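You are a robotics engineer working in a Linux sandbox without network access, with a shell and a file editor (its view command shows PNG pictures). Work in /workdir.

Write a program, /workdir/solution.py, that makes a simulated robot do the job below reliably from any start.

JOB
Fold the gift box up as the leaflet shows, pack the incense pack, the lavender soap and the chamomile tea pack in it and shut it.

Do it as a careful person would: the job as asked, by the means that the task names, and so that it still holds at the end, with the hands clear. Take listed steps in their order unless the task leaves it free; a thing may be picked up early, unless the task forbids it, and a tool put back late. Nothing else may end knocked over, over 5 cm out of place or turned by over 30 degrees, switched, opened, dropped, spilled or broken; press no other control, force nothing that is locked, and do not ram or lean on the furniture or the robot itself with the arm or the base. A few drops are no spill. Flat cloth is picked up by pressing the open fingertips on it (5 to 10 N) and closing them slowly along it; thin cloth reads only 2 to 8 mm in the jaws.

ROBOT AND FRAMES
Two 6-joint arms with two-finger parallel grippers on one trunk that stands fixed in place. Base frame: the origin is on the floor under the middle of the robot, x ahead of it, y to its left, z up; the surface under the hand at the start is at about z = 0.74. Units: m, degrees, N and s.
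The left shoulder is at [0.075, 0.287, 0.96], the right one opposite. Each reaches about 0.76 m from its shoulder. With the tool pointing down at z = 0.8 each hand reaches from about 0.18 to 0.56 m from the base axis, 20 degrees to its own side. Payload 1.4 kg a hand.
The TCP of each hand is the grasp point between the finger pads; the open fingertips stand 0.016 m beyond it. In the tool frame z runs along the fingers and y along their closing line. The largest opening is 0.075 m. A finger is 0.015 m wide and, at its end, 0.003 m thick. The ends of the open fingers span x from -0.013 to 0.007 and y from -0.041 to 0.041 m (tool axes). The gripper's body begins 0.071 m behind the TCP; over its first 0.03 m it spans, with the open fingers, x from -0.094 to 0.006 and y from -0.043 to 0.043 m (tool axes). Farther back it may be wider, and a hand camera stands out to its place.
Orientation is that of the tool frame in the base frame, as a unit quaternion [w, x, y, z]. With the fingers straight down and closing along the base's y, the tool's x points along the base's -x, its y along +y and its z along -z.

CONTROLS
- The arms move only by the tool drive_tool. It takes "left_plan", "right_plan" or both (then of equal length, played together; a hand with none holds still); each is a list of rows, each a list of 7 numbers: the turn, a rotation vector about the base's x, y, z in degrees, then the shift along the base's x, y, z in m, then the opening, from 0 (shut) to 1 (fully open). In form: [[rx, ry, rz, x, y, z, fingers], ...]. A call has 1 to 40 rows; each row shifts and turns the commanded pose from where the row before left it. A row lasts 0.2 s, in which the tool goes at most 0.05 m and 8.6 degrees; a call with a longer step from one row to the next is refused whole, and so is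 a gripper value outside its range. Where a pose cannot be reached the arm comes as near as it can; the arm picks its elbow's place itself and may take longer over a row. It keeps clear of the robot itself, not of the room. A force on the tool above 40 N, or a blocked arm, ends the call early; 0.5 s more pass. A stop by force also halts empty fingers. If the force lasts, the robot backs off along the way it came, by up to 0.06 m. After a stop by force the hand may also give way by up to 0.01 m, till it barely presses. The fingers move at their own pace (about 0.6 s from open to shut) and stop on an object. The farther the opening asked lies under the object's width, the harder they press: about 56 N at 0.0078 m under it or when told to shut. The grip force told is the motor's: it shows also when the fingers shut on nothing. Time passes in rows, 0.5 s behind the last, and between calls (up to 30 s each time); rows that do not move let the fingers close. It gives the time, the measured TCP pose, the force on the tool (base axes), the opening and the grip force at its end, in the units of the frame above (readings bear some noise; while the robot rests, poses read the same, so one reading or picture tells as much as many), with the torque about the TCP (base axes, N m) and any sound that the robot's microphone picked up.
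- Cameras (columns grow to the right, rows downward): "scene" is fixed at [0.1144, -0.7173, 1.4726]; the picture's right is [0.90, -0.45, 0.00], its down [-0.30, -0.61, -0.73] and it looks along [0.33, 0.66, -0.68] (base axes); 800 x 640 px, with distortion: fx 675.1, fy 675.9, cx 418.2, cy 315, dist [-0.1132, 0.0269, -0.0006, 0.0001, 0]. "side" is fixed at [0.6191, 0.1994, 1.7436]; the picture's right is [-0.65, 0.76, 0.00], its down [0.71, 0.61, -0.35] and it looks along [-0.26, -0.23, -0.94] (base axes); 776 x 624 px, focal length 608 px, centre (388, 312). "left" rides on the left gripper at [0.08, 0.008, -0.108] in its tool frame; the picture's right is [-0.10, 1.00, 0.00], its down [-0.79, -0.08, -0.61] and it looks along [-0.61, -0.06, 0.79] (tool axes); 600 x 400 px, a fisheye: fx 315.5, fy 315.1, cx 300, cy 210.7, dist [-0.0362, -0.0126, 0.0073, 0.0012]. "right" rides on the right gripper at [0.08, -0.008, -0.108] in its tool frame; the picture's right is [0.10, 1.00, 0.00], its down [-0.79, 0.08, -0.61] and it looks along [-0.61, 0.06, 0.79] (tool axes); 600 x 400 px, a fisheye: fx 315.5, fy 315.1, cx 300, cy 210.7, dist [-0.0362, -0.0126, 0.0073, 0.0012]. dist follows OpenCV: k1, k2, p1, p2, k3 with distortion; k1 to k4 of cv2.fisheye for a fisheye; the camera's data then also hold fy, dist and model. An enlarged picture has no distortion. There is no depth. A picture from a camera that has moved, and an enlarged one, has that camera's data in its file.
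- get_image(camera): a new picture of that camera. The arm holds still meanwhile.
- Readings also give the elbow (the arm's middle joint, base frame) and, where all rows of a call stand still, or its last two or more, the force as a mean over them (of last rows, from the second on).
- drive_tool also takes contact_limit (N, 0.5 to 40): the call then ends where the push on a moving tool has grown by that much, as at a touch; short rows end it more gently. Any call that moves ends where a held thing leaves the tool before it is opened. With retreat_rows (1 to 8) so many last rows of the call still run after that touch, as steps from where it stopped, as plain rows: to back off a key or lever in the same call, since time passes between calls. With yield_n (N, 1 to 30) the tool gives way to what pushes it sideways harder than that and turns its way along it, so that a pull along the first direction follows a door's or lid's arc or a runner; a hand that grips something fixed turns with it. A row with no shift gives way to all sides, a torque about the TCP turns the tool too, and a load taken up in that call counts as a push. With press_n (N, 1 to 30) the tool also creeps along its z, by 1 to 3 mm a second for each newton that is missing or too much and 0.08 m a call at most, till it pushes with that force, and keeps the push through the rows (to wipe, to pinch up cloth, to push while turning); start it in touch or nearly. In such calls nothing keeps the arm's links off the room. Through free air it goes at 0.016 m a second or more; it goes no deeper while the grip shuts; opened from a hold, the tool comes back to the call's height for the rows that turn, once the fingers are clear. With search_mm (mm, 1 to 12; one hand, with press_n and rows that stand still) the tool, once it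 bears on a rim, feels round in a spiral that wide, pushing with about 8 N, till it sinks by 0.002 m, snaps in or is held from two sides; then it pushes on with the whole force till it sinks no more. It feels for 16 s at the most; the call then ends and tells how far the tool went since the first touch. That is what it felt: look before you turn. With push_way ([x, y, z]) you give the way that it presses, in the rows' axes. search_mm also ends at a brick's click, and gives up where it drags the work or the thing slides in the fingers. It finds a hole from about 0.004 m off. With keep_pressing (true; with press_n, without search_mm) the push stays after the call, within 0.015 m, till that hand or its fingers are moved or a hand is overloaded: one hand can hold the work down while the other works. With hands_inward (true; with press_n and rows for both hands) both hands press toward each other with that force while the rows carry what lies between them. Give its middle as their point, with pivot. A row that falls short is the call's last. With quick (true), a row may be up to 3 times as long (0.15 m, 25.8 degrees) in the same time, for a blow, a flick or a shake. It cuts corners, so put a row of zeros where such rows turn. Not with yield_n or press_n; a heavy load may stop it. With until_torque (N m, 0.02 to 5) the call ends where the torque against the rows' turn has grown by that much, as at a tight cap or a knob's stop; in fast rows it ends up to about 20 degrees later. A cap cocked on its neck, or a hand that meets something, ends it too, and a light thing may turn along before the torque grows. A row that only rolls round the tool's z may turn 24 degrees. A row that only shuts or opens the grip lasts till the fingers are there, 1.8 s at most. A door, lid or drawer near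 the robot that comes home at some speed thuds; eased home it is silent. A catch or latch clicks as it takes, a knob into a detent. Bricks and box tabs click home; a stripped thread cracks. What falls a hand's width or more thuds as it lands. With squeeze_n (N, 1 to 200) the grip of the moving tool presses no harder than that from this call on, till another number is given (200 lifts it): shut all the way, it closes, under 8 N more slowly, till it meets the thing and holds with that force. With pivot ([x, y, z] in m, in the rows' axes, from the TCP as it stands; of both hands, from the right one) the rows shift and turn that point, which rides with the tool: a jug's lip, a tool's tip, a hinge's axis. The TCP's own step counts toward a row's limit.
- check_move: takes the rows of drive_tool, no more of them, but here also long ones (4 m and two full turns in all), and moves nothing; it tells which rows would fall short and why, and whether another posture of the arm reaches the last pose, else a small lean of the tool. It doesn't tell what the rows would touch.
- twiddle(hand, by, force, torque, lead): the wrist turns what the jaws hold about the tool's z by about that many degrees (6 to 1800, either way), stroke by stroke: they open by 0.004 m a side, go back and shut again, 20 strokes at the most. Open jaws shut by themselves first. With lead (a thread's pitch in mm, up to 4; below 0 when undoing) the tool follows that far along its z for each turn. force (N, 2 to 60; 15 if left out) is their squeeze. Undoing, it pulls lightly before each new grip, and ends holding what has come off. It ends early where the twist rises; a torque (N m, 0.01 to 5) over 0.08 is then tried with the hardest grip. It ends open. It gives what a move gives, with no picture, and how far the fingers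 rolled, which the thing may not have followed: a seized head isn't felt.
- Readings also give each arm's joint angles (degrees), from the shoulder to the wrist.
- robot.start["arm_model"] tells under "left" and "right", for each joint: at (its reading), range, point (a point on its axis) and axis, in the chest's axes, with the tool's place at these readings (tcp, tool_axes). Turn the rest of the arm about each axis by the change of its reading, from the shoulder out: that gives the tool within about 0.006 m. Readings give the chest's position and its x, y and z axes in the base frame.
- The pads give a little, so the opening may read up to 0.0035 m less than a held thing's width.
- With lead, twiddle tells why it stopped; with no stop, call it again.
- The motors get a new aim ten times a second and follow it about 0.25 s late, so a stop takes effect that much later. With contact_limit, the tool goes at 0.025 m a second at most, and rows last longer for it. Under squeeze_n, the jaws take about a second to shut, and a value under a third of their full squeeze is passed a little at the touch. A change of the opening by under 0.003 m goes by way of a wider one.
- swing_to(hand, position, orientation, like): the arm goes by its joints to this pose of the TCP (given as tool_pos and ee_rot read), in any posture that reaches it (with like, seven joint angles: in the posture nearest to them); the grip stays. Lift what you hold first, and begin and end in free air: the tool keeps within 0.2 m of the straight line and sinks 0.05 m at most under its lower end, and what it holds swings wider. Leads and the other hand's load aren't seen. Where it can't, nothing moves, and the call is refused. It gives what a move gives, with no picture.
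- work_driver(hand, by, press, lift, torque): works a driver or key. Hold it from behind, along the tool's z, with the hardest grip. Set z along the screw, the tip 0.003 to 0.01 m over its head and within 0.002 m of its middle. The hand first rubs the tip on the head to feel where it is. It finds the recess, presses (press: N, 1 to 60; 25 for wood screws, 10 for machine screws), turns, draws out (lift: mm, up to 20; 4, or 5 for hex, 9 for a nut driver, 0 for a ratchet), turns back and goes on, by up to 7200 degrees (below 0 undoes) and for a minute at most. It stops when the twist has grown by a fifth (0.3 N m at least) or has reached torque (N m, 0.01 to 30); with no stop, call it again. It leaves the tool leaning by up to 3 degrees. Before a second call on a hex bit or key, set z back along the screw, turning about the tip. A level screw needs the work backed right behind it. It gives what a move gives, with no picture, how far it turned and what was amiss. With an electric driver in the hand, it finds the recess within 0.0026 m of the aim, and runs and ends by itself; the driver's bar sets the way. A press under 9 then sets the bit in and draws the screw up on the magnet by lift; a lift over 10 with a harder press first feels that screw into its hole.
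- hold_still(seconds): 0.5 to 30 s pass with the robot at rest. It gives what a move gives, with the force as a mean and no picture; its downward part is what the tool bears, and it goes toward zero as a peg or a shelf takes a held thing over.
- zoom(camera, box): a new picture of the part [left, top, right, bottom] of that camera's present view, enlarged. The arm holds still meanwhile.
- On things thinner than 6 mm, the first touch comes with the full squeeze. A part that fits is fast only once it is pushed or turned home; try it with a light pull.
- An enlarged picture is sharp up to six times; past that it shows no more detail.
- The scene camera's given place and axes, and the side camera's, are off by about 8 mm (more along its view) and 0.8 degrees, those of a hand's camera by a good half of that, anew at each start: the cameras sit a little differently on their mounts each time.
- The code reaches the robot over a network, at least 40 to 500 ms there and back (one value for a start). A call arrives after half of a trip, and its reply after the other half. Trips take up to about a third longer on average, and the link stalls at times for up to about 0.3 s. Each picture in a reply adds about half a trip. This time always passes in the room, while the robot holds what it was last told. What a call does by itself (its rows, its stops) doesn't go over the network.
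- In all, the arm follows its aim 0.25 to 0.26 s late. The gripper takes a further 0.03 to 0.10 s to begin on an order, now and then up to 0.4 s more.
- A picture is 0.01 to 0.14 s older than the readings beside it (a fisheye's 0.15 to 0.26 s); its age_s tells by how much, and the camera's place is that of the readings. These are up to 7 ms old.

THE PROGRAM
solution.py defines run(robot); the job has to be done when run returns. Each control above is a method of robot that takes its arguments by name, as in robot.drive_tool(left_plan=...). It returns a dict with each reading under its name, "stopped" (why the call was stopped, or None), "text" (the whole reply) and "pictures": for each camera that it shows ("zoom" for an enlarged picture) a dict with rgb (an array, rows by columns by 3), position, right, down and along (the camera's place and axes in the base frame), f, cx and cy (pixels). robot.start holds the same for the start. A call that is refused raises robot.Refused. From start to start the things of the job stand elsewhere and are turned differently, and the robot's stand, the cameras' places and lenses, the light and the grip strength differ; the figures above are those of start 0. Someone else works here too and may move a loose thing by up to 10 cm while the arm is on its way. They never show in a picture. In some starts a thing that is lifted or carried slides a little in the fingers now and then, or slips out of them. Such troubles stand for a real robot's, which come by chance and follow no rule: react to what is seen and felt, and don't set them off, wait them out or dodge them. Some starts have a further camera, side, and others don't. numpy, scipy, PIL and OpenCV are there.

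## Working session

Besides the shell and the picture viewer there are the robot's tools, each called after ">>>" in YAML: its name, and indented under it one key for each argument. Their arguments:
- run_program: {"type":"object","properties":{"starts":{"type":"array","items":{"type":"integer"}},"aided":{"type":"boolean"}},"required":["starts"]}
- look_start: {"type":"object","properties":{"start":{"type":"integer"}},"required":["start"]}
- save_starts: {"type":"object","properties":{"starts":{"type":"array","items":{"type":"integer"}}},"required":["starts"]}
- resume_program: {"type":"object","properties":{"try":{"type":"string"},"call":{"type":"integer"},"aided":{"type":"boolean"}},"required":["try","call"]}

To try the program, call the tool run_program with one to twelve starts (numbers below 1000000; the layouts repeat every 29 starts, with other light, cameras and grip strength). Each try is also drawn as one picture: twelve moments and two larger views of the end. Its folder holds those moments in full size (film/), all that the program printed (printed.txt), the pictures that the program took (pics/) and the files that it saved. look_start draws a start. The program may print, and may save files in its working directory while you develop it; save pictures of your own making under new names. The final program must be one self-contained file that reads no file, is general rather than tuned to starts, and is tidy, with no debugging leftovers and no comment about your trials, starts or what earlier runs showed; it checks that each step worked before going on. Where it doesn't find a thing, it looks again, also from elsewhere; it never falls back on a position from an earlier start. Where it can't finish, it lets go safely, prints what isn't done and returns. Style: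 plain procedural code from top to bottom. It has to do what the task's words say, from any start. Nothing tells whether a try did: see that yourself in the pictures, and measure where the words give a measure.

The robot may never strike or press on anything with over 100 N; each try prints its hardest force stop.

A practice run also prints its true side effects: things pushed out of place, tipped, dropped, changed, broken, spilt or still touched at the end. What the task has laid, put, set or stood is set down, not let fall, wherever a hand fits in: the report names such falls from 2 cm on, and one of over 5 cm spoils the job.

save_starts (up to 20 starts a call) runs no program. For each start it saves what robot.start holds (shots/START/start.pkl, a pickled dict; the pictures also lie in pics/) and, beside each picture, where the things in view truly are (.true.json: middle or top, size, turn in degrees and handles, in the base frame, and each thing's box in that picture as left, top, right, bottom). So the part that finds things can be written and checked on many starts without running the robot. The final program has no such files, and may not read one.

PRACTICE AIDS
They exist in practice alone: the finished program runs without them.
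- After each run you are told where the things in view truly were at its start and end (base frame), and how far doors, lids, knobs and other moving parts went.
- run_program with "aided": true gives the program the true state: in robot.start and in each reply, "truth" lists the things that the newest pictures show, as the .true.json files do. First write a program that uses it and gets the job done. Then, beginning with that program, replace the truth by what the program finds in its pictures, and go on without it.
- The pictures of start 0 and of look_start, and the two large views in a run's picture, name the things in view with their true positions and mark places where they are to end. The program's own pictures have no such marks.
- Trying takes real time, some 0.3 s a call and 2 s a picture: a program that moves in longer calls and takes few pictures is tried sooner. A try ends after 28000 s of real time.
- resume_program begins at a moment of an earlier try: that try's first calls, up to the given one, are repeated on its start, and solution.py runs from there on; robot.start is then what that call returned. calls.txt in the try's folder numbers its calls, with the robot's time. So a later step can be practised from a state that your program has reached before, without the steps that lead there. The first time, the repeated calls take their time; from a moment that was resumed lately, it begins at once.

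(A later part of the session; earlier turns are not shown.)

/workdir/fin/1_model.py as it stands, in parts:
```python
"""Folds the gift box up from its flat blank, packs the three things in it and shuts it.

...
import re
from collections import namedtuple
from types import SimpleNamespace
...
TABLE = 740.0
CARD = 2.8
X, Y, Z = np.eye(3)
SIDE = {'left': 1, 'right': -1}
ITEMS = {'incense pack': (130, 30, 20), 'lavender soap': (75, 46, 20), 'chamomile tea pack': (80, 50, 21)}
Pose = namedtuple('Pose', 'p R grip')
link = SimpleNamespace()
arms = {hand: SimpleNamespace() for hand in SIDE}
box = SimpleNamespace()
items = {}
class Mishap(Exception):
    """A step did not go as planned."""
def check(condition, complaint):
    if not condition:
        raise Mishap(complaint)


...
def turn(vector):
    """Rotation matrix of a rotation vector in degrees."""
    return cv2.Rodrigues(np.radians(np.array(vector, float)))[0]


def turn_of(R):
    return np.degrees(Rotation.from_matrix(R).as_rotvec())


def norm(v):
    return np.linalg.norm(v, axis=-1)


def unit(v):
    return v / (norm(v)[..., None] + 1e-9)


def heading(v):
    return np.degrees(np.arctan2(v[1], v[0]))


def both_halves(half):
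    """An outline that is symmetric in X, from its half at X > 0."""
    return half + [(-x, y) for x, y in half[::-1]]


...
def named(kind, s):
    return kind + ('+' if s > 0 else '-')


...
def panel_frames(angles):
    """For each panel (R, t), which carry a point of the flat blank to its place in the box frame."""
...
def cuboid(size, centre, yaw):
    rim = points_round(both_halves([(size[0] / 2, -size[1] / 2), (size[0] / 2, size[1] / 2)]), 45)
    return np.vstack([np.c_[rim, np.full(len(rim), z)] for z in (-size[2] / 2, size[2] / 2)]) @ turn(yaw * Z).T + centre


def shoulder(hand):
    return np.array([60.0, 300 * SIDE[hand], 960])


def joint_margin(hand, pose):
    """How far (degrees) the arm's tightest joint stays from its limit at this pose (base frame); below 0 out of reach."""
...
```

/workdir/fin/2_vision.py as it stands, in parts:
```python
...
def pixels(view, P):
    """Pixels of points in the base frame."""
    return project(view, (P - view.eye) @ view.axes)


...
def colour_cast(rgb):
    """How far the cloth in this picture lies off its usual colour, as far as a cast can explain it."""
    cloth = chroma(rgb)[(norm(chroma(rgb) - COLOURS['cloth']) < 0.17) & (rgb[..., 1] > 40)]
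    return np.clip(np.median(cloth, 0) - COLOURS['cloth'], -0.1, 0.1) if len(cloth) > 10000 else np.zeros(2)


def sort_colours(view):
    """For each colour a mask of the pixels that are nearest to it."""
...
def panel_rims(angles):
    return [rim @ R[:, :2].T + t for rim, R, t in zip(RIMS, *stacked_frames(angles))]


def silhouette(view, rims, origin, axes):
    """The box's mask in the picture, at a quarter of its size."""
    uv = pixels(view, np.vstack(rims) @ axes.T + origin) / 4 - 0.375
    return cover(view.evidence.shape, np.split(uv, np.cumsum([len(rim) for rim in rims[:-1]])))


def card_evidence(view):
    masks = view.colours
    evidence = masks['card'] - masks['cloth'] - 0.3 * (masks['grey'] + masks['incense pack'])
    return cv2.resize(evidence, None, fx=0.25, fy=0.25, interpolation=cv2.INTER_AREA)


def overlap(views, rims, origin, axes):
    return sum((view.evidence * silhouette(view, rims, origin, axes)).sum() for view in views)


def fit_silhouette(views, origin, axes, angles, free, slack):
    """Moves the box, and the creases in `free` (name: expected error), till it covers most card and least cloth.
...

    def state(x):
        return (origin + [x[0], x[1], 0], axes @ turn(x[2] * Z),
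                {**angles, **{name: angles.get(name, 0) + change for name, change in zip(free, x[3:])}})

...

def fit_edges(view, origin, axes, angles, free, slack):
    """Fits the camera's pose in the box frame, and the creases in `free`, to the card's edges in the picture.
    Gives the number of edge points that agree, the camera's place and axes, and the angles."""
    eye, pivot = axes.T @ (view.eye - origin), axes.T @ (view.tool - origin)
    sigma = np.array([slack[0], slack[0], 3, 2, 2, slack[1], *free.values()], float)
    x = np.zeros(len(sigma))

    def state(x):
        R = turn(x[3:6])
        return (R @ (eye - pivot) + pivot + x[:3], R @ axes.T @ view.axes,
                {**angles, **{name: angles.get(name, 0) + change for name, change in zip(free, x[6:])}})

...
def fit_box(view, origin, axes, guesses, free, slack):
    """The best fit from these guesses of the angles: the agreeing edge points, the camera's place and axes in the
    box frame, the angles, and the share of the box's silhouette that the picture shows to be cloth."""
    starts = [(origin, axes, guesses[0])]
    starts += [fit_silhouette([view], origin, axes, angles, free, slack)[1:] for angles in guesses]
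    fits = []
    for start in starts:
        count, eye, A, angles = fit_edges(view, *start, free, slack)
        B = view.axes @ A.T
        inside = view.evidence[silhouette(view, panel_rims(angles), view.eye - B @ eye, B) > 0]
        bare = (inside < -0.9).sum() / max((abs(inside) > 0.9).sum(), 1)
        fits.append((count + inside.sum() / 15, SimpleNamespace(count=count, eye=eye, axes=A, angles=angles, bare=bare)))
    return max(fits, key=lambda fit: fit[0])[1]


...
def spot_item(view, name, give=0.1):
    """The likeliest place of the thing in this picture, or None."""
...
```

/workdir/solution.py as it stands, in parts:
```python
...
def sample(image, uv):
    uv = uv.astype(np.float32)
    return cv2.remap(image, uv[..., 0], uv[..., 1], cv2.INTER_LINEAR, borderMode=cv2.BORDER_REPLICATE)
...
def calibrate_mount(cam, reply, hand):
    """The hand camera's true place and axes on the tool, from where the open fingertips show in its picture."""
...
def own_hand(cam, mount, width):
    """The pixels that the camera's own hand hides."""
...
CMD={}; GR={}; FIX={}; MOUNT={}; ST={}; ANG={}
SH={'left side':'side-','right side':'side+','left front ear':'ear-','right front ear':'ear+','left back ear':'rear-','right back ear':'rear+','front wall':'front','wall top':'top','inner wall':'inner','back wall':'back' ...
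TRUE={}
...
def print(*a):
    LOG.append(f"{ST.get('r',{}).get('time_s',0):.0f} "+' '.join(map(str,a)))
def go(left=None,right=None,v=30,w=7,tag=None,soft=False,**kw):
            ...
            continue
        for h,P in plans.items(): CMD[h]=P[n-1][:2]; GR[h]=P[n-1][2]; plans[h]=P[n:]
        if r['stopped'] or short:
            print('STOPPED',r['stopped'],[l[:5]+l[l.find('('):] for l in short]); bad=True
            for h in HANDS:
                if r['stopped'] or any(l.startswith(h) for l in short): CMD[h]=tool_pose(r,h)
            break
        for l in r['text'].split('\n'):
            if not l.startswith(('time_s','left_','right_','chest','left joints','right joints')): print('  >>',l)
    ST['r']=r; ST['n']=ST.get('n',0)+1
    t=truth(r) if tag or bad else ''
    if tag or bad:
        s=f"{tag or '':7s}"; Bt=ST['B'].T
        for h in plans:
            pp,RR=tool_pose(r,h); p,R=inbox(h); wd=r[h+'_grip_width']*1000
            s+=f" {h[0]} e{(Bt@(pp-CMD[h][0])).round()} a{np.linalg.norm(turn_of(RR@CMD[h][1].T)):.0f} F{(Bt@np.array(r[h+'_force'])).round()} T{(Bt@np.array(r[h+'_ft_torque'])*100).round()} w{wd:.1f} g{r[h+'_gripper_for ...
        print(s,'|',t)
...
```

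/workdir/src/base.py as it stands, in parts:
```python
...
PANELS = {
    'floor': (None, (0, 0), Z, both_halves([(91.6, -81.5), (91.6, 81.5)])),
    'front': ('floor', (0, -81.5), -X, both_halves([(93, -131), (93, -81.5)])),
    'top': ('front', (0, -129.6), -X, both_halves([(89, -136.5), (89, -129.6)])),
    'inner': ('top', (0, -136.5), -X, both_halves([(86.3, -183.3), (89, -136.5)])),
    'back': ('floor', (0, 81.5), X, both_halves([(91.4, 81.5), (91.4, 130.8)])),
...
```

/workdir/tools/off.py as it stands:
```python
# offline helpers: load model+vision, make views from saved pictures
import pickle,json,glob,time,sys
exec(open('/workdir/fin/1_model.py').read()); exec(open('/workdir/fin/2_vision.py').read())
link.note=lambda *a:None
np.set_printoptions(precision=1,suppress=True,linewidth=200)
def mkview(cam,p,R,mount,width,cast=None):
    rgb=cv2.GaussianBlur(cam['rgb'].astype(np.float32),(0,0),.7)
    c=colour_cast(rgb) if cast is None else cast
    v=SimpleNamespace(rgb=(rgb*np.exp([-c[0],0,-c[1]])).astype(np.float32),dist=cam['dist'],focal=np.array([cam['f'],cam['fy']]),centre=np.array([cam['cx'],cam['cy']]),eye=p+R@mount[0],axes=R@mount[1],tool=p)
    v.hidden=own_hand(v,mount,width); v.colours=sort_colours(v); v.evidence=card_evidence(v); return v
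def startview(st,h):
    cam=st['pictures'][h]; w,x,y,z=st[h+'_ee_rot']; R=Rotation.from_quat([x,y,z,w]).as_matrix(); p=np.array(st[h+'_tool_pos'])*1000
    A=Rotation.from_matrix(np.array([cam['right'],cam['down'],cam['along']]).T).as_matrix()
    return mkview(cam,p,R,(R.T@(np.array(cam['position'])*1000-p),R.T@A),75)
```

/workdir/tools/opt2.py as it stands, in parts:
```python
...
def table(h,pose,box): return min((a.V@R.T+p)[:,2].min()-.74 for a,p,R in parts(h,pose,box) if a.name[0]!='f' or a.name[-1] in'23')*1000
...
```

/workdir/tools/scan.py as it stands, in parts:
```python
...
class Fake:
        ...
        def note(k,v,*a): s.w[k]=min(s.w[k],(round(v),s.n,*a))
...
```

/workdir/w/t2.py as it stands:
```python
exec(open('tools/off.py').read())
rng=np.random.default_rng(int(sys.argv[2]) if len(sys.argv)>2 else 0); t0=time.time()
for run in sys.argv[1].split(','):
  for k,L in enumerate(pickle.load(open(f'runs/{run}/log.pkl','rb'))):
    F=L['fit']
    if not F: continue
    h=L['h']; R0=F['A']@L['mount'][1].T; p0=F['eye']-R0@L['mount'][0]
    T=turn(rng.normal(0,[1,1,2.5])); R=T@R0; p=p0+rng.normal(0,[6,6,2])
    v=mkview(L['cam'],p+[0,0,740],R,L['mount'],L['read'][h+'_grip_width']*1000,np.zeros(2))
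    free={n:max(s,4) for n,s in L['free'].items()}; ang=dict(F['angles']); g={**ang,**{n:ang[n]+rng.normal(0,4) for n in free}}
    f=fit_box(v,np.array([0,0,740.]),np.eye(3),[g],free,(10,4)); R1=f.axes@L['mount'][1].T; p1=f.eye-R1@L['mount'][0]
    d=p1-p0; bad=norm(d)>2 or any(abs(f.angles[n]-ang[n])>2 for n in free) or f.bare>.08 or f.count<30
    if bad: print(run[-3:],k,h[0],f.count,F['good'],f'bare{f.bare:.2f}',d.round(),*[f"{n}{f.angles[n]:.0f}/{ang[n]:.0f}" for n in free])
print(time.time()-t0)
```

```bash
cd /workdir; python3 - <<'E'
p='fin/2_vision.py'; s=open(p).read()
a=s.index("def fit_edges("); b=s.index("    def state(x):",a)
s=s[:a]+'''def fit_edges(view, origin, axes, angles, free, slack, start):
    """Fits the camera's pose in the box frame, and the creases in `free`, to the card's edges in the picture, beginning
    at `start` (origin, axes, angles). Gives the number of edge points that agree, the camera's place and axes, the angles."""
    eye, pivot = axes.T @ (view.eye - origin), axes.T @ (view.tool - origin)
    sigma = np.array([slack[0], slack[0], 3, 2, 2, slack[1], *free.values()], float)
    x = np.r_[start[1].T @ (view.tool - start[0]) - pivot, turn_of(start[1].T @ axes),
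              [start[2].get(name, 0) - angles.get(name, 0) for name in free]]

'''+s[b:]
a=s.index("    starts = [(origin, axes, guesses[0])]"); b=s.index("        B = view.axes @ A.T")
s=s[:a]+'''    starts = [(guesses[0], (origin, axes, guesses[0]))]
    starts += [(guess, fit_silhouette([view], origin, axes, guess, free, slack)[1:]) for guess in guesses]
    fits = []
    for guess, start in starts:
        count, eye, A, angles = fit_edges(view, origin, axes, guess, free, slack, start)
'''+s[b:]
open(p,'w').write(s)
p='w/t2.py'; s=open(p).read()
s=s.replace("free={n:max(s,4) for n,s in L['free'].items()}","free={n:(s if 'side' in n else s+1) for n,s in L['free'].items()}").replace("rng.normal(0,4) for n in free","rng.normal(0,free[n]) for n in free")
s=s.replace("d=p1-p0; bad=norm(d)>2 or any(abs(f.angles[n]-ang[n])>2 for n in free) or f.bare>.08 or f.count<30","""n=list(free)[-1] if free else 'floor'; n='lid' if n=='back' else n; c=np.r_[np.mean(PANELS[n][3],0),0]+(55*Y if n=='lid' else 0)
    at=lambda a:panel_frames(a)[n][0]@c+panel_frames(a)[n][1]
    d=R0@(R1.T@(at(f.angles)-p1)-R0.T@(at(ang)-p0)); bad=norm(d)>3.5""").replace("*[f\"{n}{f.angles[n]:.0f}/{ang[n]:.0f}\" for n in free]","n")
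open(p,'w').write(s)
E
python3 w/t2.py 056_start150,056_start92 > /tmp/a & python3 w/t2.py 056_start121,056_start208; wait; cat /tmp/a
```

```text
121 6 l 59 63 bare0.00 [6. 9. 1.] side-
121 7 l 43 44 bare0.00 [-4. -9. -3.] side+
121 8 l 48 50 bare0.00 [5. 2. 3.] side-
121 11 l 75 77 bare0.01 [-1.  3.  2.] side-
121 12 l 42 41 bare0.01 [2. 7. 2.] side-
121 13 l 84 81 bare0.02 [-0. -3. -2.] side-
121 14 r 88 92 bare0.00 [-2. -1.  4.] ear+
121 24 l 7 7 bare0.16 [-9.  3.  4.] lid
121 26 r 31 11 bare0.01 [ 3. -4.  1.] floor
208 7 l 67 64 bare0.02 [-4. -3. -1.] side-
208 8 l 44 42 bare0.00 [-3. -3.  1.] side+
208 9 l 44 42 bare0.01 [0. 3. 1.] side-
208 12 l 78 71 bare0.02 [-0.  4.  1.] side-
208 13 l 38 42 bare0.00 [2. 6. 2.] side-
208 28 l 30 38 bare0.03 [0. 9. 0.] floor
37.083930253982544
150 7 l 45 51 bare0.00 [-3. -9. -2.] side+
150 11 l 76 81 bare0.00 [1. 7. 2.] side-
150 12 l 51 52 bare0.00 [-1.  5.  2.] side-
150 24 l 18 19 bare0.07 [-8.  7. -0.] lid
150 30 l 40 53 bare0.03 [ -2. -10.  23.] lid
t92 7 l 74 77 bare0.01 [-2. -6. -2.] side-
t92 10 l 79 84 bare0.02 [-2.  6.  4.] side-
t92 11 l 44 38 bare0.00 [ 6.  5. -0.] side-
t92 15 r 85 13 bare0.02 [3. 2. 3.] rear-
t92 16 l 68 51 bare0.00 [ -6. -12.  -2.] rear+
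t92 17 r 53 49 bare0.02 [3. 5. 2.] side-
t92 23 l 27 39 bare0.03 [-0. -3.  3.] lid
t92 24 r 53 59 bare0.02 [-3. -6. 15.] lid
t92 25 r 59 48 bare0.01 [-3. -7.  3.] floor
t92 26 l 33 33 bare0.02 [ 0.  4. -0.] floor
38.79371738433838
```

```bash
cd /workdir; cat > fin/3_motion.py <<'E'


# ---------------------------------------------------------------- talking to the robot

NO_ERROR = (np.zeros(3), np.eye(3))


def real(hand):
    """The robot's own name for this hand."""
    return hand if link.mirror > 0 else {'left': 'right', 'right': 'left'}[hand]


def reflection():
    return np.diag([1.0, link.mirror, 1.0])


def reading(reply, hand):
    w, x, y, z = reply[real(hand) + '_ee_rot']
    M = reflection()
    return Pose(M @ reply[real(hand) + '_tool_pos'] * 1000, M @ Rotation.from_quat([x, y, z, w]).as_matrix() @ M,
                reply[real(hand) + '_grip_width'] * 1000)


def take_stock(mirror):
    """Sets the arms' state up from the latest readings, plain (1) or mirrored (-1)."""
    link.mirror = mirror
    for hand, arm in arms.items():
        arm.read = arm.command = reading(link.reply, hand)
        arm.error, arm.cast = NO_ERROR, None
        tool, camera = reading(link.robot.start, hand), link.robot.start['pictures'][real(hand)]
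        axes = reflection() @ np.array([camera['right'], camera['down'], camera['along']]).T * [mirror, 1, 1]
        arm.mount = (tool.R.T @ (reflection() @ camera['position'] * 1000 - tool.p),
                     tool.R.T @ Rotation.from_matrix(axes).as_matrix())


def call(control, **arguments):
    try:
        link.reply = getattr(link.robot, control)(**arguments)
    except link.robot.Refused as refusal:
        raise Mishap(f'the robot refused a move ({refusal})')
    link.clicks += sum(line.count('click') for line in link.reply['text'].split('\n') if line.startswith('heard'))
    for hand, arm in arms.items():
        arm.read = reading(link.reply, hand)
    dev_called()  #D
    return link.reply


def wait(seconds):
    call('hold_still', seconds=float(seconds))


def picture(hand):
    """A new picture of this hand's camera, with its colours sorted and its place as well as it is known."""
    arm = arms[hand]
    camera = link.robot.get_image(camera=real(hand))['pictures'][real(hand)]
    rgb = cv2.GaussianBlur(camera['rgb'][:, ::link.mirror].astype(np.float32), (0, 0), 0.7)
    if arm.cast is None:
        arm.cast = colour_cast(rgb)
    p, R = arm.read.p + arm.error[0], arm.error[1] @ arm.read.R
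    view = SimpleNamespace(rgb=rgb * np.exp([-arm.cast[0], 0, -arm.cast[1]]).astype(np.float32), dist=camera['dist'],
                           focal=np.array([camera['f'], camera['fy']]), tool=p, eye=p + R @ arm.mount[0], axes=R @ arm.mount[1],
                           centre=np.array([camera['cx'] if link.mirror > 0 else rgb.shape[1] - 1 - camera['cx'], camera['cy']]))
    view.hidden = own_hand(view, arm.mount, arm.read.grip)
    view.colours = sort_colours(view)
    view.evidence = card_evidence(view)
    dev_view(hand, view)  #D
    return view


# ---------------------------------------------------------------- poses

def aim(yaw, pitch=0, roll=0):
    """Tool axes with the fingers down and the camera's side toward `yaw`. The fingers then swing toward the camera's
    side by `pitch`, and along their closing line by `roll`."""
    return turn(yaw * Z) @ np.diag([1.0, -1, -1]) @ turn(pitch * Y) @ turn(-roll * X)


def tip_at(point, R, grip=0, finger=0):
    """The pose that puts the end of one finger's pad (1 or -1), or the middle between both (0), at this point."""
    return Pose(np.array(point, float) - R @ [0, finger * grip / 2, 16], R, grip)


def tip_of(pose):
    return pose.p + 16 * pose.R[:, 2]


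def shifted(pose, shift, grip=None):
    return Pose(pose.p + shift, pose.R, pose.grip if grip is None else grip)


def backed(pose, distance):
    return shifted(pose, -distance * pose.R[:, 2])


def swung(pose, point, vector):
    R = turn(vector)
    return Pose(point + R @ (pose.p - point), R @ pose.R, pose.grip)


def to_box(pose):
    return Pose(box.axes.T @ (pose.p - box.origin), box.axes.T @ pose.R, pose.grip)


def to_base(pose):
    return Pose(box.origin + box.axes @ pose.p, box.axes @ pose.R, pose.grip)


def corrected(hand, pose):
    """A pose in the arm's own terms, as it truly lies in the box frame."""
    shift, R = arms[hand].error
    return to_box(Pose(pose.p + shift, R @ pose.R, pose.grip))


def measured(hand):
    return corrected(hand, arms[hand].read)


def commanded(hand):
    return corrected(hand, arms[hand].command)


def sink(hand, point, force):
    """How far the command must lie below this point of the box frame for the soft arm to press on it with that force."""
    return force * norm((box.origin + box.axes @ point - shoulder(hand))[:2]) ** 2 / 1.05e5


# ---------------------------------------------------------------- moving

def between(a, b, speed=30, spin=7):
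    shift, vector = b.p - a.p, turn_of(b.R @ a.R.T)
    count = int(max(1, np.ceil(norm(shift) / speed - 1e-6), np.ceil(norm(vector) / spin - 1e-6)))
    return [Pose(a.p + shift * f, turn(vector * f) @ a.R, a.grip + (b.grip - a.grip) * f if b.grip else 0)
            for f in np.arange(1, count + 1) / count]


def row(a, b):
    M = reflection()
    return [*map(float, M @ turn_of(b.R @ a.R.T) * link.mirror), *map(float, M @ (b.p - a.p) / 1000), float(min(b.grip / 75, 1))]


def drive(paths, jolts=0, **options):
    """Plays the hands' paths, one pose a row. A call that breaks off harmlessly is taken up again, and so many
    stops by force as `jolts` allows."""
    breaks = 0
    while any(paths.values()):
        count = min(40, max(map(len, paths.values())))
        plans = {}
        for hand, path in paths.items():
            path += [path[-1] if path else arms[hand].command] * (count - len(path))
            plans[real(hand) + '_plan'] = [row(a, b) for a, b in zip([arms[hand].command] + path, path[:count])]
        reply = call('drive_tool', **plans, **options)
        stop = reply['stopped'] or ''
        short = [hand for hand in paths if re.search(f'^{real(hand)}.*reach', reply['text'], re.MULTILINE)]
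        stopped_row = re.search(r'row (\d+)', stop)
        done = min(int(stopped_row[1]), count) if stopped_row else count
        for hand, arm in arms.items():
            if hand in paths:
                arm.command, paths[hand] = paths[hand][done - 1], paths[hand][done:]
            if stop or hand in short:
                goal, arm.command = arm.command, arm.read._replace(grip=arm.command.grip)
                if hand in paths and (stop or norm(goal.p - arm.read.p) > 6):
                    paths[hand] = between(arm.command, goal) + paths[hand] + [(paths[hand] or [goal])[-1]]
        breaks += bool(stop or short)
        jolts -= bool(stop) and 'left the tool' not in stop
        check(jolts >= 0, 'the arm met something')
        check(breaks < 4, 'the arm cannot follow its path')


def move(speed=30, spin=7, linger=1, **ways):
    """Takes each hand that is named through its poses, which are given in the box frame."""
    paths = {}
    for hand, poses in ways.items():
        path, (shift, R) = [arms[hand].command], arms[hand].error
        for pose in map(to_base, poses):
            path += between(path[-1], Pose(pose.p - shift, R.T @ pose.R, pose.grip), speed, spin)
        paths[hand] = path[1:] + path[-1:] * linger
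    drive(paths)


def go(hand, *poses, **pace):
    move(**{hand: poses}, **pace)


def nudge(hand, shift, **pace):
    go(hand, shifted(commanded(hand), shift), **pace)


def jaws(hand, opening, squeeze=200):
    """Opens or shuts the fingers, and gives the width at which they stand."""
    drive({hand: [arms[hand].command._replace(grip=opening)] * (3 if opening else 5)}, jolts=2, squeeze_n=squeeze)
    dev_state('jaws', hand)  #D
    return arms[hand].read.grip


def settle(hand, pose, near, rounds=3):
    """Corrects the command until the soft arm has truly come to this pose."""
    for _ in range(rounds):
        now, command = measured(hand), commanded(hand)
        shift, R = pose.p - now.p, pose.R @ now.R.T
        if norm(shift) < near and norm(turn_of(R)) < 1:
            return
        go(hand, Pose(command.p + shift, R @ command.R, pose.grip))


def within_reach(hand, pose):
    """This pose (base frame), drawn toward the shoulder as far as the arm needs it."""
    inward = unit((shoulder(hand) - pose.p) * [1, 1, 0])
    return next((near for step in range(0, 250, 10) if joint_margin(hand, near := shifted(pose, step * inward)) > 8), pose)


def travel(hand, goal):
    """To a pose (box frame) over the top of everything; the wrist turns by way of its middle position."""
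    arms[hand].error = NO_ERROR
    start, end = (pose._replace(p=np.r_[pose.p[:2], max(pose.p[2], TABLE + 230)])
                  for pose in (arms[hand].command, to_base(goal)))
    middle = (start.p + end.p) / 2
    high = (start, Pose(middle, aim(heading(shoulder(hand) - middle)), goal.grip), end)
    go(hand, *(to_box(within_reach(hand, pose)) for pose in high), goal, spin=8)


def rest_pose(hand):
    return to_box(Pose(np.array([290.0, 330 * SIDE[hand], TABLE + 245]), aim(180), 75))


def let_go():
    """Opens the fingers, draws them off whatever they touch and takes both hands up out of the way."""
    for hand, arm in arms.items():
        arm.error = NO_ERROR
        if arm.command.grip < 30 and arm.read.grip > 1:
            jaws(hand, min(arm.read.grip + 16, 75))
    for hand in sorted(SIDE, key=lambda hand: -arms[hand].read.p[2]):
        if arms[hand].read.p[2] < TABLE + 230:
            go(hand, backed(measured(hand)._replace(grip=arms[hand].command.grip), 60), speed=15)
        travel(hand, rest_pose(hand))


# ---------------------------------------------------------------- keeping track of the box

def look(hand, free=None, slack=(8, 3), moved=False, guesses=()):
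    """Measures the box, and the creases in `free`, with this hand's camera. What differs from the expected is put down
    to the arm's error or, if the box may have `moved`, to the box. `guesses` are other states it may be in."""
    arm = arms[hand]
    fit = fit_box(picture(hand), box.origin, box.axes, [box.angles] + [{**box.angles, **guess} for guess in guesses], free or {}, slack)
    dev_fit(hand, fit, free, slack, guesses)  #D
    check(fit.count >= 12 and fit.bare < 0.3, 'the box is not as it was thought to be')
    box.angles = fit.angles
    R = fit.axes @ arm.mount[1].T
    p = fit.eye - R @ arm.mount[0]
    if moved:
        box.axes = turn(turn_of(arm.read.R @ R.T)[2] * Z)
        box.origin = np.r_[(arm.read.p - box.axes @ p)[:2], TABLE]
    arm.error = (box.origin + box.axes @ p - arm.read.p, box.axes @ R @ arm.read.R.T)


def other_angles(name, angles):
    """After a mishap, a crease may stand at any of these angles."""
    return [{name: angle} for angle in angles] if link.attempt else []


def survey():
    """Four pictures of the table from high up, from other places at each attempt."""
    views, aside = [], (0, 50, -40, 25)[link.attempt % 4]
    for outer in SIDE:
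        ways = {}
        for hand, arm in arms.items():
            arm.error = NO_ERROR
            x, y, pitch = (400, 360, 10) if hand == outer else (340, 120, 22)
            ways[hand] = [to_box(Pose(np.array([x, (y + aside) * SIDE[hand], TABLE + 260]), aim(180, pitch), 0))]
        move(**ways, linger=3)
        views += [picture(hand) for hand in SIDE]
    move(**{hand: [rest_pose(hand)] for hand in SIDE})
    return views


def find_box(views, yaws):
    """Searches the whole table for the box, turned by about one of these angles."""
    rims = panel_rims(box.angles)
    free = {'back': 12, 'lid': 8} if box.angles.get('back', 0) > 10 else {}
    fits = []
    for yaw in yaws:
        places = [(np.array([x, y, TABLE]), turn((yaw + twist) * Z))
                  for x in range(220, 550, 40) for y in range(-280, 281, 40) for twist in range(-60, 61, 15)]
        for place in sorted(places, key=lambda place: -overlap(views, rims, *place))[:2]:
            state = fit_silhouette(views, *place, box.angles, free, (30, 10))[1:]
            fits.append((sum(fit_silhouette([view], *state, {}, (25, 5))[0] for view in views), state))
    score, (box.origin, box.axes, box.angles) = max(fits, key=lambda fit: fit[0])
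    link.note('find_box', [round(fit[0]) for fit in fits], dev_box())  #D
    check(score > 600, 'the box is not to be seen')
E
cat > fin/4_box.py <<'E'


# ---------------------------------------------------------------- getting hold of the blank

def place_box(x, y, yaw):
    """Moves the box frame, so that a hand which holds the box takes it along with its next move."""
    box.origin, box.axes = np.array([x, y, TABLE], float), turn(yaw * Z)


def flat_spot(hand, limits, shift=np.zeros(3)):
    """The pose (box frame) in which this hand touches the flat middle of the blank, where the arm is most at ease."""
    y = 150 if hand == 'left' else -45
    x = np.clip(335 - (box.origin + box.axes @ (y * Y + shift / 2))[0], *limits)
    return tip_at([x, y, 0], box.axes.T @ aim(180 - 30 * SIDE[hand], -8))


def find_blank():
    """Finds the blank and the things to pack, and measures how the cameras sit on the hands."""
    views = survey()
    find_box(views, (0, 180))
    if box.axes[0, 0] < 0:
        take_stock(-link.mirror)
        views = survey()
        find_box(views, (0,))
    link.views = views
    for hand, arm in arms.items():
        travel(hand, shifted(flat_spot(hand, (-55, 20)), 90 * Z, 75))
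        look(hand, slack=(25, 6), moved=True)
        go(hand, shifted(flat_spot(hand, (-55, 20)), 45 * Z, 75), linger=3)
        arm.mount = calibrate_mount(picture(hand), arm.mount, arm.read.grip)
        look(hand, moved=True)
        travel(hand, rest_pose(hand))


def drag_box(x, y, yaw, near):
    """Presses on the blank with both hands and slides it to this place, stroke by stroke."""
    limits = (-55, 55) if box.angles.get('side+', 0) < 10 else (-15, 15)
    for stroke in range(10):
        shift, twist = box.axes.T @ ([x, y, TABLE] - box.origin), turn_of(turn(yaw * Z) @ box.axes.T)[2]
        if norm(shift) < near and abs(twist) < 0.45 * near:
            return
        share = 1 / max(1, norm(shift) / 80, abs(twist) / 20)
        shift, twist = share * shift, share * twist
        spots = {hand: flat_spot(hand, limits, shift) for hand in SIDE}
        for hand, spot in spots.items():
            if not stroke:
                travel(hand, shifted(spot, 70 * Z))
        move(**{hand: [shifted(spot, 70 * Z), shifted(spot, 12 * Z)] for hand, spot in spots.items()})
        ways = {}
        for hand, spot in spots.items():
            way = turn(twist * Z) @ spot.p + shift - spot.p
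            way += 0.25 * way + min(14, 2 * norm(way)) * unit(way)
            ways[hand] = [shifted(spot, along + (CARD - sink(hand, spot.p + along, 6)) * Z) for along in (0 * way, way)]
        move(**{hand: way[:1] for hand, way in ways.items()}, speed=8)
        move(**{hand: way[1:] for hand, way in ways.items()}, speed=10, linger=2)
        box.origin, box.axes = box.origin + box.axes @ shift, box.axes @ turn(twist * Z)
        move(**{hand: [shifted(measured(hand), up * Z, 0) for up in (5, 80)] for hand in SIDE}, speed=15)
        look('right', slack=(20, 6), moved=True)
    raise Mishap('the blank does not slide to its place')


def holder_axes(hand):
    return aim(180, -15, -25 * SIDE[hand])


def hold_down(hand, x, y, force):
    depth = min(28, sink(hand, [x, y, 0], force)) - 4
    go(hand, tip_at([x, y, 70], holder_axes(hand)), tip_at([x, y, 12], holder_axes(hand)), speed=25)
    go(hand, tip_at([x, y, -depth], holder_axes(hand)), speed=8)


def lift_off(hand):
    go(hand, *(Pose(measured(hand).p + up * Z, holder_axes(hand), 0) for up in (5, 80)), speed=15)


def check_card(hand, complaint):
    check(1 < arms[hand].read.grip < 5, complaint)


def pinch_card(hand, name):
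    jaws(hand, 0)
    check_card(hand, f'the fingers missed the panel {name}')


def dwell(hand, name, seconds):
    """Card keeps about 0.6 of the angle at which it is held for some seconds, so every crease is overbent."""
    wait(seconds)
    dev_state('dwell', hand)  #D
    check_card(hand, f'the panel {name} slid out of the fingers')


# ---------------------------------------------------------------- leaflet, step 2: the sides

def pinch_ear(s):
    """The flat blank's only handle: the right hand grips a front ear from edge to edge, one finger in the cut beside it."""
    R, t = panel_frames(box.angles)[named('ear', s)]

    def pose(dx, dy, height):
        flat = tip_at([s * (92.9 + dx), -139.2 + dy, height - CARD / 2], aim(90 - 5 * s), 43, -s)
        return Pose(R @ flat.p + t, R @ flat.R, flat.grip)
    go('right', pose(0, 0, 60), pose(0, 0, 20), linger=2)
    look('right', slack=(12, 4), moved=True)
    for dx, dy in ((0, 0), (-0.7, -0.5), (0.7, -0.5), (0, -1), (-1.5, -1), (1.5, -1)):
        settle('right', pose(dx, dy, 8), 0.7)
        look('right', slack=(4, 2))
        settle('right', pose(dx, dy, 4.5), 0.5)
        above = commanded('right')
        nudge('right', -(5.5 + sink('right', above.p, 3)) * R[:, 2], speed=4, linger=2)
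        dev_state('down', 'right')  #D
        if (tip_of(measured('right')) - t) @ R[:, 2] < 1.8:
            if 29 < jaws('right', 0) < 36:
                return
            jaws('right', 43)
        go('right', shifted(above, 8 * R[:, 2]), speed=6)
    raise Mishap('the fingers find no hold on the ear')


def on_side(s, angle, radius, grip=0, height=0):
    """The left hand astride a side that stands at this angle, its tip that far from the crease."""
    R = turn(s * (90 - angle) * Y)
    return tip_at(np.array([91.6 * s, 42, CARD / 2 + height]) + radius * R[:, 2], R @ aim(90, -35), grip)


def fold_side(s):
    """The right hand raises the side a little by its ear. The left hand takes the side over and creases it."""
    name, other = named('side', s), named('side', -s)
    lean, raised, folding, end = (68, 52, (365, -100, 11), (365, -100, 0)) if s > 0 else (75, 50, (350, -100, 16), (372, -105, 13))
    drag_box(*((345, -100, 14) if s > 0 else (365, -100, 3)), near=10 if s > 0 or link.attempt else 20)
    go('left', tip_at([10, 120, 130], aim(105, -20), 54))

    def astride(angle, radius):
        aside = 35 * s * np.sin(np.radians(lean - min(angle, lean))) / np.sin(np.radians(lean))
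        return shifted(on_side(s, lean, radius, 44), aside * X)

    def look_at_side(angle, guesses=()):
        go('left', shifted(astride(angle, 62), [-20 * s, 10, 15]), astride(angle, 58), speed=25)
        look('left', {other: 2, name: 6}, (10, 4), guesses=guesses)
    if link.attempt:
        look_at_side(raised, other_angles(name, (0, 25, 55, 85)))
        if box.angles[name] < 10:
            box.angles[name] = 0
        go('left', tip_at([10, 120, 130], aim(105, -20), 54))
    by_ear = box.angles.get(name, 0) < 42
    if by_ear:
        go('right', tip_at([50 * s, -150, 110], aim(120), 60))
        pinch_ear(s)
        held, start = commanded('right'), box.angles.get(name, 0)
        hinge = tip_of(held) - s * 21.5 * held.R[:, 1] + Z
        go('right', *(swung(held, hinge, -s * angle * Y) for angle in np.linspace(0, raised - start, 4)[1:]), spin=4)
        box.angles[name] = raised
    look_at_side(box.angles[name])
    angle = box.angles[name]
    check(angle > 40, 'the side did not rise')
    settle('left', astride(angle, 50), 2, rounds=1)
    nudge('left', astride(angle, 20).p - measured('left').p, speed=12)
    settle('left', astride(angle, 20), 2.5, rounds=2)
    jaws('left', 0)
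    if by_ear:
        jaws('right', 41)
        off = commanded('right')
        go('right', shifted(off, [0, -15, 18]), shifted(off, [0, -35, 25]), tip_at([100 * s, -190, 70], aim(90, 0, 30 * s), 50),
           tip_at([-60, -230, 110], aim(120), 60))
    check_card('left', 'the fingers missed the side')
    box.origin = box.origin + box.axes @ (astride(angle, 20).p - on_side(s, lean, 20).p)
    box.angles[name] = lean
    look('left', {name: 3}, (6, 3), moved=True)
    radius = np.clip(norm((tip_of(measured('left')) - [91.6 * s, 0, CARD / 2])[::2]), 14, 32)
    go('left', on_side(s, 90, radius, height=3), linger=0)
    place_box(*folding)
    press = -sink('left', 90 * s * X, 3)
    go('left', on_side(s, 90, radius, height=3), speed=12, spin=3)
    go('left', *(on_side(s, angle, radius, height=press) for angle in np.linspace(90, 150, 7)), spin=5, linger=2)
    box.angles.update({name: 85, named('ear', s): -13, named('rear', s): -13})
    dwell('left', name, 10)
    go('left', *(on_side(s, angle, radius, height=press / 2) for angle in (134, 119, 103, 88)), on_side(s, 88, radius, height=3),
       spin=6, linger=0)
    place_box(*end)
    go('left', on_side(s, 88, radius, height=3), on_side(s, 88, radius, height=-1), speed=12, spin=3)
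    jaws('left', 40)
    go('left', on_side(s, 90, 75, 40), speed=12, spin=3)
    look('left', {other: 2, name: 5}, (12, 4), moved=True)
    check(box.angles[name] > 74, 'the side sprang back')


# ---------------------------------------------------------------- leaflet, step 3: the four ears

def on_ear(name, angle, away, grip=0, height=29, skew=0):
    """A hand astride an ear from above, its camera toward the ear's free end or `away` from it."""
    s, end = (1 if name[-1] == '+' else -1), (1 if name.startswith('rear') else -1)
    direction = end * (90 + s * angle)
    point = np.array([92.6 * s, 78.3 * end, height + (0 if away else 2)]) + (31 if away else 43) * turn(direction * Z)[:, 0]
    return tip_at(point, aim(direction + 180 * away + s * end * skew), grip)


def fold_ear(hand, name, away, skew, entry):
    def pose(angle, grip, height):
        return on_ear(name, angle, away, grip, height, skew)
    go(hand, entry, pose(-13, 40, 75), pose(-13, 40, 60), spin=8)
    look(hand, {'side+': 2, 'side-': 2, name: 5}, guesses=other_angles(name, (-13, 15, 45, 75)))
    start = box.angles[name]
    go(hand, pose(start, 40, 58), pose(start, 40, 29), speed=15)
    pinch_card(hand, name)
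    go(hand, *(on_ear(name, angle, away) for angle in np.linspace(start + skew, 149, 9)), linger=2)
    dwell(hand, name, 8)
    go(hand, *(on_ear(name, angle, away) for angle in (128, 106, 85)), linger=0)
    jaws(hand, 24)
    box.angles[name] = 88
    box.folded.add(name)
    go(hand, on_ear(name, 85, away, 24, 70))


def fold_ears():
    drag_box(372, -105, 13, near=22)
    if not box.folded >= {'ear+', 'ear-', 'rear-'}:
        go('left', tip_at([0, 150, 120], aim(135, -15), 60), tip_at([55, 240, 80], holder_axes('left'), 60))
        hold_down('left', 55, 240, 7)
        for name, away, skew, entry in (('ear+', False, 0, tip_at([60, -130, 100], aim(200), 40)),
                                        ('ear-', True, 15, tip_at([0, -110, 90], aim(170), 40)),
                                        ('rear-', True, 0, tip_at([-70, 40, 90], aim(250), 40))):
            if name not in box.folded:
                fold_ear('right', name, away, skew, entry)
    go('right', tip_at([-20, -60, 100], aim(180), 40), tip_at([0, -140, 80], holder_axes('right')))
    hold_down('right', 0, -150, 7)
    if measured('left').p[2] < 60:
        lift_off('left')
    if 'rear+' not in box.folded:
        fold_ear('left', 'rear+', False, 0, tip_at([70, 150, 90], aim(120), 40))
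    lift_off('right')
    go('left', tip_at([40, 130, 130], aim(150), 40), rest_pose('left'))


# ---------------------------------------------------------------- leaflet, steps 4 and 5: the front wall

ROLLED = {'front': 90, 'top': 82, 'inner': 98}


def look_at_front():
    go('right', tip_at([0, -130, 130], aim(150), 40), tip_at([-70, -150, 120], aim(180, -25, 15), 60))
    guesses = [{'front': 0, 'top': 0, 'inner': 0}, {'front': 25, 'top': 0, 'inner': 0}, {'front': 52, 'top': 55, 'inner': 10},
               {'front': 52, 'top': 55, 'inner': 58}, ROLLED]
    look('right', {'front': 5, 'top': 5 if link.attempt else 0.5}, (12, 4), moved=True, guesses=guesses if link.attempt else ())


def start_front_crease():
    """Tips the box forward by a side, so that the table bends the front wall up enough for a finger to get under it."""
    def pose(tilt, grip=0, height=24, press=0):
        return shifted(swung(tip_at([92.3, -42, height], aim(90, -25), grip), -81.5 * Y, tilt * X), -press * Z)
    go('right', tip_at([60, -80, 110], aim(130), 40), pose(0, 40, 62))
    look('right', {'side+': 2, 'side-': 2}, moved=True)
    go('right', pose(0, 40, 58), pose(0, 40), speed=15)
    pinch_card('right', 'side+')
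    go('right', *(pose(tilt, press=3) for tilt in np.linspace(0, 55, 6)), spin=4, linger=2)
    box.angles['front'] = 24
    wait(5)
    go('right', *(pose(tilt) for tilt in np.linspace(55, 0, 6)), spin=4)
    jaws('right', 40)
    go('right', pose(0, 40, 70))


def on_wall(height, grip, roll=0, inward=0):
    return tip_at([0, inward - 78.3, height], aim(180, -10, roll), grip)


def roll_front_wall():
    """One finger pushes the wall up and its inner half over the ears. Then both fingers press the halves together."""
    def pose(front, top, inner, radius, slope, grip, gap, lead=0):
        R, t = panel_frames({'front': front, 'top': top, 'inner': inner})['inner']
        return tip_at(R @ [0, -136.5 - radius, -CARD / 2 - gap] + t + lead * Y, aim(180, -10, 90 - slope), grip, 1)
    go('left', tip_at([0, 60, 120], holder_axes('left')))
    hold_down('left', 0, 25, 9)
    look('right', slack=(4, 2))
    start = min(box.angles['front'], 35)
    go('right', tip_at([0, -225, 70], aim(180, -10, 35)), shifted(pose(start, 0, 0, 28, 55, 0, 18), -35 * Y),
       pose(start, 0, 0, 28, 55, 0, 14), speed=20)
    for stage in ((40, 5, 5, 26, 55, 0, 2, 3), (60, 12, 8, 26, 58, 10, 2, 6), (78, 15, 10, 28, 62, 35, 2, 9),
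                  (90, 30, 12, 30, 65, 50, 2, 12), (90, 50, 25, 32, 65, 54, 0, 10), (90, 65, 45, 35, 68, 54, -2, 6),
                  (90, 75, 62, 38, 72, 48, -4, 2)):
        go('right', pose(*stage), speed=10)
    go('right', on_wall(4, 34, 10, 4), on_wall(-6, 30, 3, 2), speed=5, spin=4)
    dev_state('low', 'right')  #D
    lift_off('left')
    go('left', tip_at([0, 200, 150], holder_axes('left')))
    go('right', on_wall(2, 30), on_wall(3, 14), speed=6, spin=4, linger=0)
    check(7 < jaws('right', 0) < 12, 'the inner wall did not come down')
    box.angles.update(ROLLED)
    jaws('right', 13)


def seat_tabs():
    """Strokes the inner wall down with a light grip, and presses on the wall's top, until both tabs have clicked."""
    for squeeze, force in ((6, 10), (10, 14), (4, 18)):
        if link.clicks < 2:
            go('right', on_wall(22, 15), speed=8)
            jaws('right', 0, squeeze)
            go('right', on_wall(8 - sink('right', -78 * Y, force), 0), speed=4, linger=2)
            dev_state('stroke', 'right')  #D
            jaws('right', 15)
        if link.clicks < 2:
            go('right', on_wall(70, 22), tip_at([0, -76, 75], aim(90), 30), spin=8)
            look('right', slack=(8, 3), moved=True)
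            settle('right', tip_at([0, -76, 62], aim(90)), 1.5, rounds=1)
            above = commanded('right')
            nudge('right', -(10 + sink('right', -76 * Y, force)) * Z, speed=6, linger=2)
            dev_state('seat', 'right')  #D
            go('right', shifted(above, 10 * Z), on_wall(72, 30), spin=8)
            look('right', slack=(8, 3), moved=True)
    jaws('right', 30)
    go('right', on_wall(72, 30))


def fold_front_wall():
    if box.angles.get('front', 0) < 80:
        drag_box(372, -105, 13, near=25)
    look_at_front()
    if box.angles['front'] < 15:
        start_front_crease()
        look_at_front()
        check(box.angles['front'] > 15, 'the front wall did not rise')
    if box.angles['front'] < 80:
        link.clicks = 0
        roll_front_wall()
    else:
        go('right', on_wall(72, 30), on_wall(40, 30))
    seat_tabs()
    check(link.clicks >= 2 or link.attempt > 1, 'the tabs did not click home')
    go('left', rest_pose('left'))


# ---------------------------------------------------------------- leaflet, steps 6 and 7: back wall, wings and flap

def wall_grip(tilt=0):
    return shifted(swung(tip_at([0, -78.3, 18], aim(180, -25)), 81.5 * Y, -tilt * X), -2 * Z)


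def look_over_wall():
    travel('right', tip_at([-60, -90, 130], aim(180, -25), 40))
    look('right', slack=(20, 6), moved=True)


def holds_wall():
    return arms['right'].command.grip == 0 and 7 < arms['right'].read.grip < 12


def carry_box(x, y, yaw):
    """The right hand slides the box to this place by its front wall, and keeps hold of it."""
    if not holds_wall():
        look_over_wall()
        go('right', shifted(wall_grip(), 55 * Z, 30))
        go('right', shifted(wall_grip(), 0, 30), speed=15)
        jaws('right', 0, 28)
    check(holds_wall(), 'the fingers missed the front wall')
    held = commanded('right')
    place_box(x, y, yaw)
    go('right', shifted(held, Z), held, speed=10, spin=3)


def release_wall():
    jaws('right', 14)
    jaws('right', 30)
    nudge('right', 60 * Z)


def behind_lid(back, lid, y, gap=3):
    """The shut left hand on the outside of the lid, at the blank's Y."""
    R, t = panel_frames({'back': back, 'lid': lid})['lid']
    return tip_at(R @ [0, y, -CARD / 2 - gap] + t, aim(180, -10, -35))


def lid_guesses(steps):
    return [{'back': box.angles.get('back', 0) + step} for step in steps]


def look_at_lid(steps=(-12, 12)):
    travel('left', tip_at([-60, 230, 220], aim(180, -25, -20), 60))
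    look('left', {'back': 5, 'lid': 3}, (12, 4), guesses=lid_guesses(steps))


def get_behind_lid(y):
    back, lid = box.angles['back'], box.angles['lid']
    ready = behind_lid(back, lid, y, 25)
    go('left', Pose(np.r_[0, ready.p[1] + 55, 230], ready.R, 0), shifted(ready, 55 * Y), behind_lid(back, lid, y, 20))


def raise_back_wall():
    """Tips the box backward, so that the table starts the crease, and then pushes the lid up and over."""
    carry_box(388, -118, 7)
    if link.attempt:
        look_at_lid((-20, 20, 40))
    if box.angles.get('back', 0) < 12:
        go('left', rest_pose('left'))
        go('right', *(wall_grip(tilt) for tilt in np.linspace(0, 50, 5)), spin=4)
        box.angles['back'] = 17
        wait(6)
        go('right', *(wall_grip(tilt) for tilt in np.linspace(50, 0, 5)), spin=4)
        check(holds_wall(), 'the front wall slid out of the fingers')
        look_at_lid((-10, 8))
        check(box.angles['back'] > 10, 'the back wall did not rise')
    get_behind_lid(300)
    stages = [stage for stage in ((35, 3), (55, 6), (75, 12), (88, 22), (90, 38)) if stage[0] > box.angles['back']]
    go('left', *(behind_lid(*stage, 300) for stage in stages), speed=15)
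    box.angles.update(back=44, lid=16)
    wait(9)
    go('left', behind_lid(75, 25, 300), behind_lid(55, 15, 300), shifted(behind_lid(55, 15, 300), [0, 60, 15]), speed=20)


def astride_panel(name, point, direction, up, angles, grip=0):
    """A hand that grips a panel at this point of the blank, its fingers along `direction` in the panel's plane."""
    z, y = turn(direction * Z)[:, 0], up * Z
    R, t = panel_frames({**box.angles, **angles})[name]
    return tip_at(R @ [*point, 0] + t, R @ np.array([np.cross(y, z), y, z]).T, grip)


def lid_still_up():
    if box.angles['back'] < 25:
        box.angles['lid'] = min(box.angles['lid'], 20)
        raise_back_wall()


def fold_wing(s):
    name = named('wing', s)

    def pose(angle, grip=0):
        return astride_panel(name, (113 * s, 244), -94 if s < 0 else -98, -s, {name: angle}, grip) if s > 0 else \
            astride_panel(name, (113 * s, 244), -86, -s, {name: angle}, grip)
    carry_box(*((385, -120, 15) if s > 0 else (400, -125, 15)))
    if link.attempt:
        look_at_lid()
        lid_still_up()
        travel('left', backed(pose(0, 58), 75))
    go('left', backed(pose(0, 58), 62), backed(pose(0, 58), 45), spin=8)
    look('left', {'back': 4, 'lid': 2, name: 8 if link.attempt else 0.5}, (10, 3),
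         guesses=lid_guesses((-8, 8)) + other_angles(name, (0, 30, 60)))
    start = box.angles[name]
    go('left', backed(pose(start, 58), 40), pose(start, 58), speed=15)
    pinch_card('left', name)
    go('left', *(pose(angle) for angle in np.linspace(start, 150, 9)), linger=2)
    dwell('left', name, 9)
    go('left', *(pose(angle) for angle in (128, 106, 84)), linger=0)
    jaws('left', 24)
    go('left', backed(pose(84, 24), 60))
    box.angles.update({name: 87, 'back': box.angles['back'] - 3, 'lid': box.angles['lid'] - 1})


def fold_flap():
    """The flap is creased less than the wings, so that it will press on the front wall and keep the lid shut."""
    def pose(back, lid, flap, grip=0):
        return astride_panel('flap', (0, 302), -50, -1, {'back': back, 'lid': lid, 'flap': flap}, grip)
    carry_box(372, -115, 0)
    if link.attempt:
        look_at_lid()
        lid_still_up()
    ready = backed(pose(box.angles['back'], box.angles['lid'], 0, 70), 55)
    lookout = shifted(ready, -45 * ready.R[:, 1])
    if link.attempt:
        travel('left', lookout)
    go('left', lookout, spin=8)
    look('left', {'back': 4, 'lid': 2, 'flap': 8 if link.attempt else 2}, (10, 3),
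         guesses=lid_guesses((-8, 8)) + other_angles('flap', (0, 30, 60)))
    start = np.array([box.angles[name] for name in ('back', 'lid', 'flap')])
    go('left', backed(pose(*start, 70), 45), pose(*start, 70), speed=15)
    pinch_card('left', 'flap')
    goal = np.array([19, 6, 128])
    go('left', *(pose(*(start + (goal - start) * [lower, lower, fold]))
                 for lower, fold in ((0.25, 0.15), (0.5, 0.3), (0.75, 0.45), (1, 0.6), (1, 0.8), (1, 1))), speed=15, spin=5, linger=2)
    dwell('left', 'flap', 9)
    go('left', pose(19, 6, 109), pose(23, 8, 90), pose(29, 11, 77), speed=15, spin=5, linger=0)
    jaws('left', 24)
    go('left', backed(pose(29, 11, 77, 24), 50), speed=15)
    box.angles.update(back=23, lid=16, flap=73)
    travel('left', rest_pose('left'))


def set_box_down():
    carry_box(372, -30, 0)
    release_wall()
    look_over_wall()
    look('right', {'back': 5}, guesses=lid_guesses((-10, 10)))
    travel('right', rest_pose('right'))


# ---------------------------------------------------------------- leaflet, step 8: shutting the lid

SHUT = {'back': 89, 'lid': 92, 'flap': 87}
SPRUNG = {'back': 51, 'lid': 46, 'flap': 80}


def shoehorn(lean, grip, depth=11):
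    """The right hand astride the front wall, leaning out, so that its inner finger guides the flap in."""
    R = aim(180, -10, lean)
    return tip_at(np.array([0, -73, 53.5]) + depth * R[:, 2], R, grip, 1)


def lid_is_shut():
    travel('left', tip_at([-70, 130, 220], aim(180, -5, -20), 60))
    look('left', {'back': 4, 'lid': 4}, (15, 5), moved=True, guesses=[SHUT, SPRUNG, {'back': 85, 'lid': 75}, {'back': 25, 'lid': 18}])
    travel('left', rest_pose('left'))
    return box.angles['back'] + box.angles['lid'] > 173


def shut_lid():
    if link.attempt and lid_is_shut():
        return
    if norm(box.origin[:2] - [372, -35]) > 25 or abs(heading(box.axes[:, 0])) > 8:
        set_box_down()
    look_over_wall()
    look_at_lid()
    go('right', on_wall(75, 26), on_wall(36, 26))
    jaws('right', 0, 20)
    check(holds_wall(), 'the fingers missed the front wall')
    get_behind_lid(258)
    stages = [stage for stage in ((50, 14), (65, 16)) if sum(stage) > box.angles['back'] + box.angles['lid']]
    lid = max(22, box.angles['lid'])
    go('left', *(behind_lid(*stage, 258) for stage in stages), behind_lid(85, lid, 258), speed=15)
    go('right', shoehorn(0, 22), shoehorn(20, 22), shoehorn(40, 22), speed=10, spin=6)
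    box.angles.update(SPRUNG)
    go('left', *(behind_lid(90, angle, 252 - angle / 5) for angle in (36, 44, 52, 60) if angle > lid), speed=8)
    dev_state('60', 'left')  #D
    check(tip_of(measured('left'))[2] < 135, 'a wing has caught on a side')
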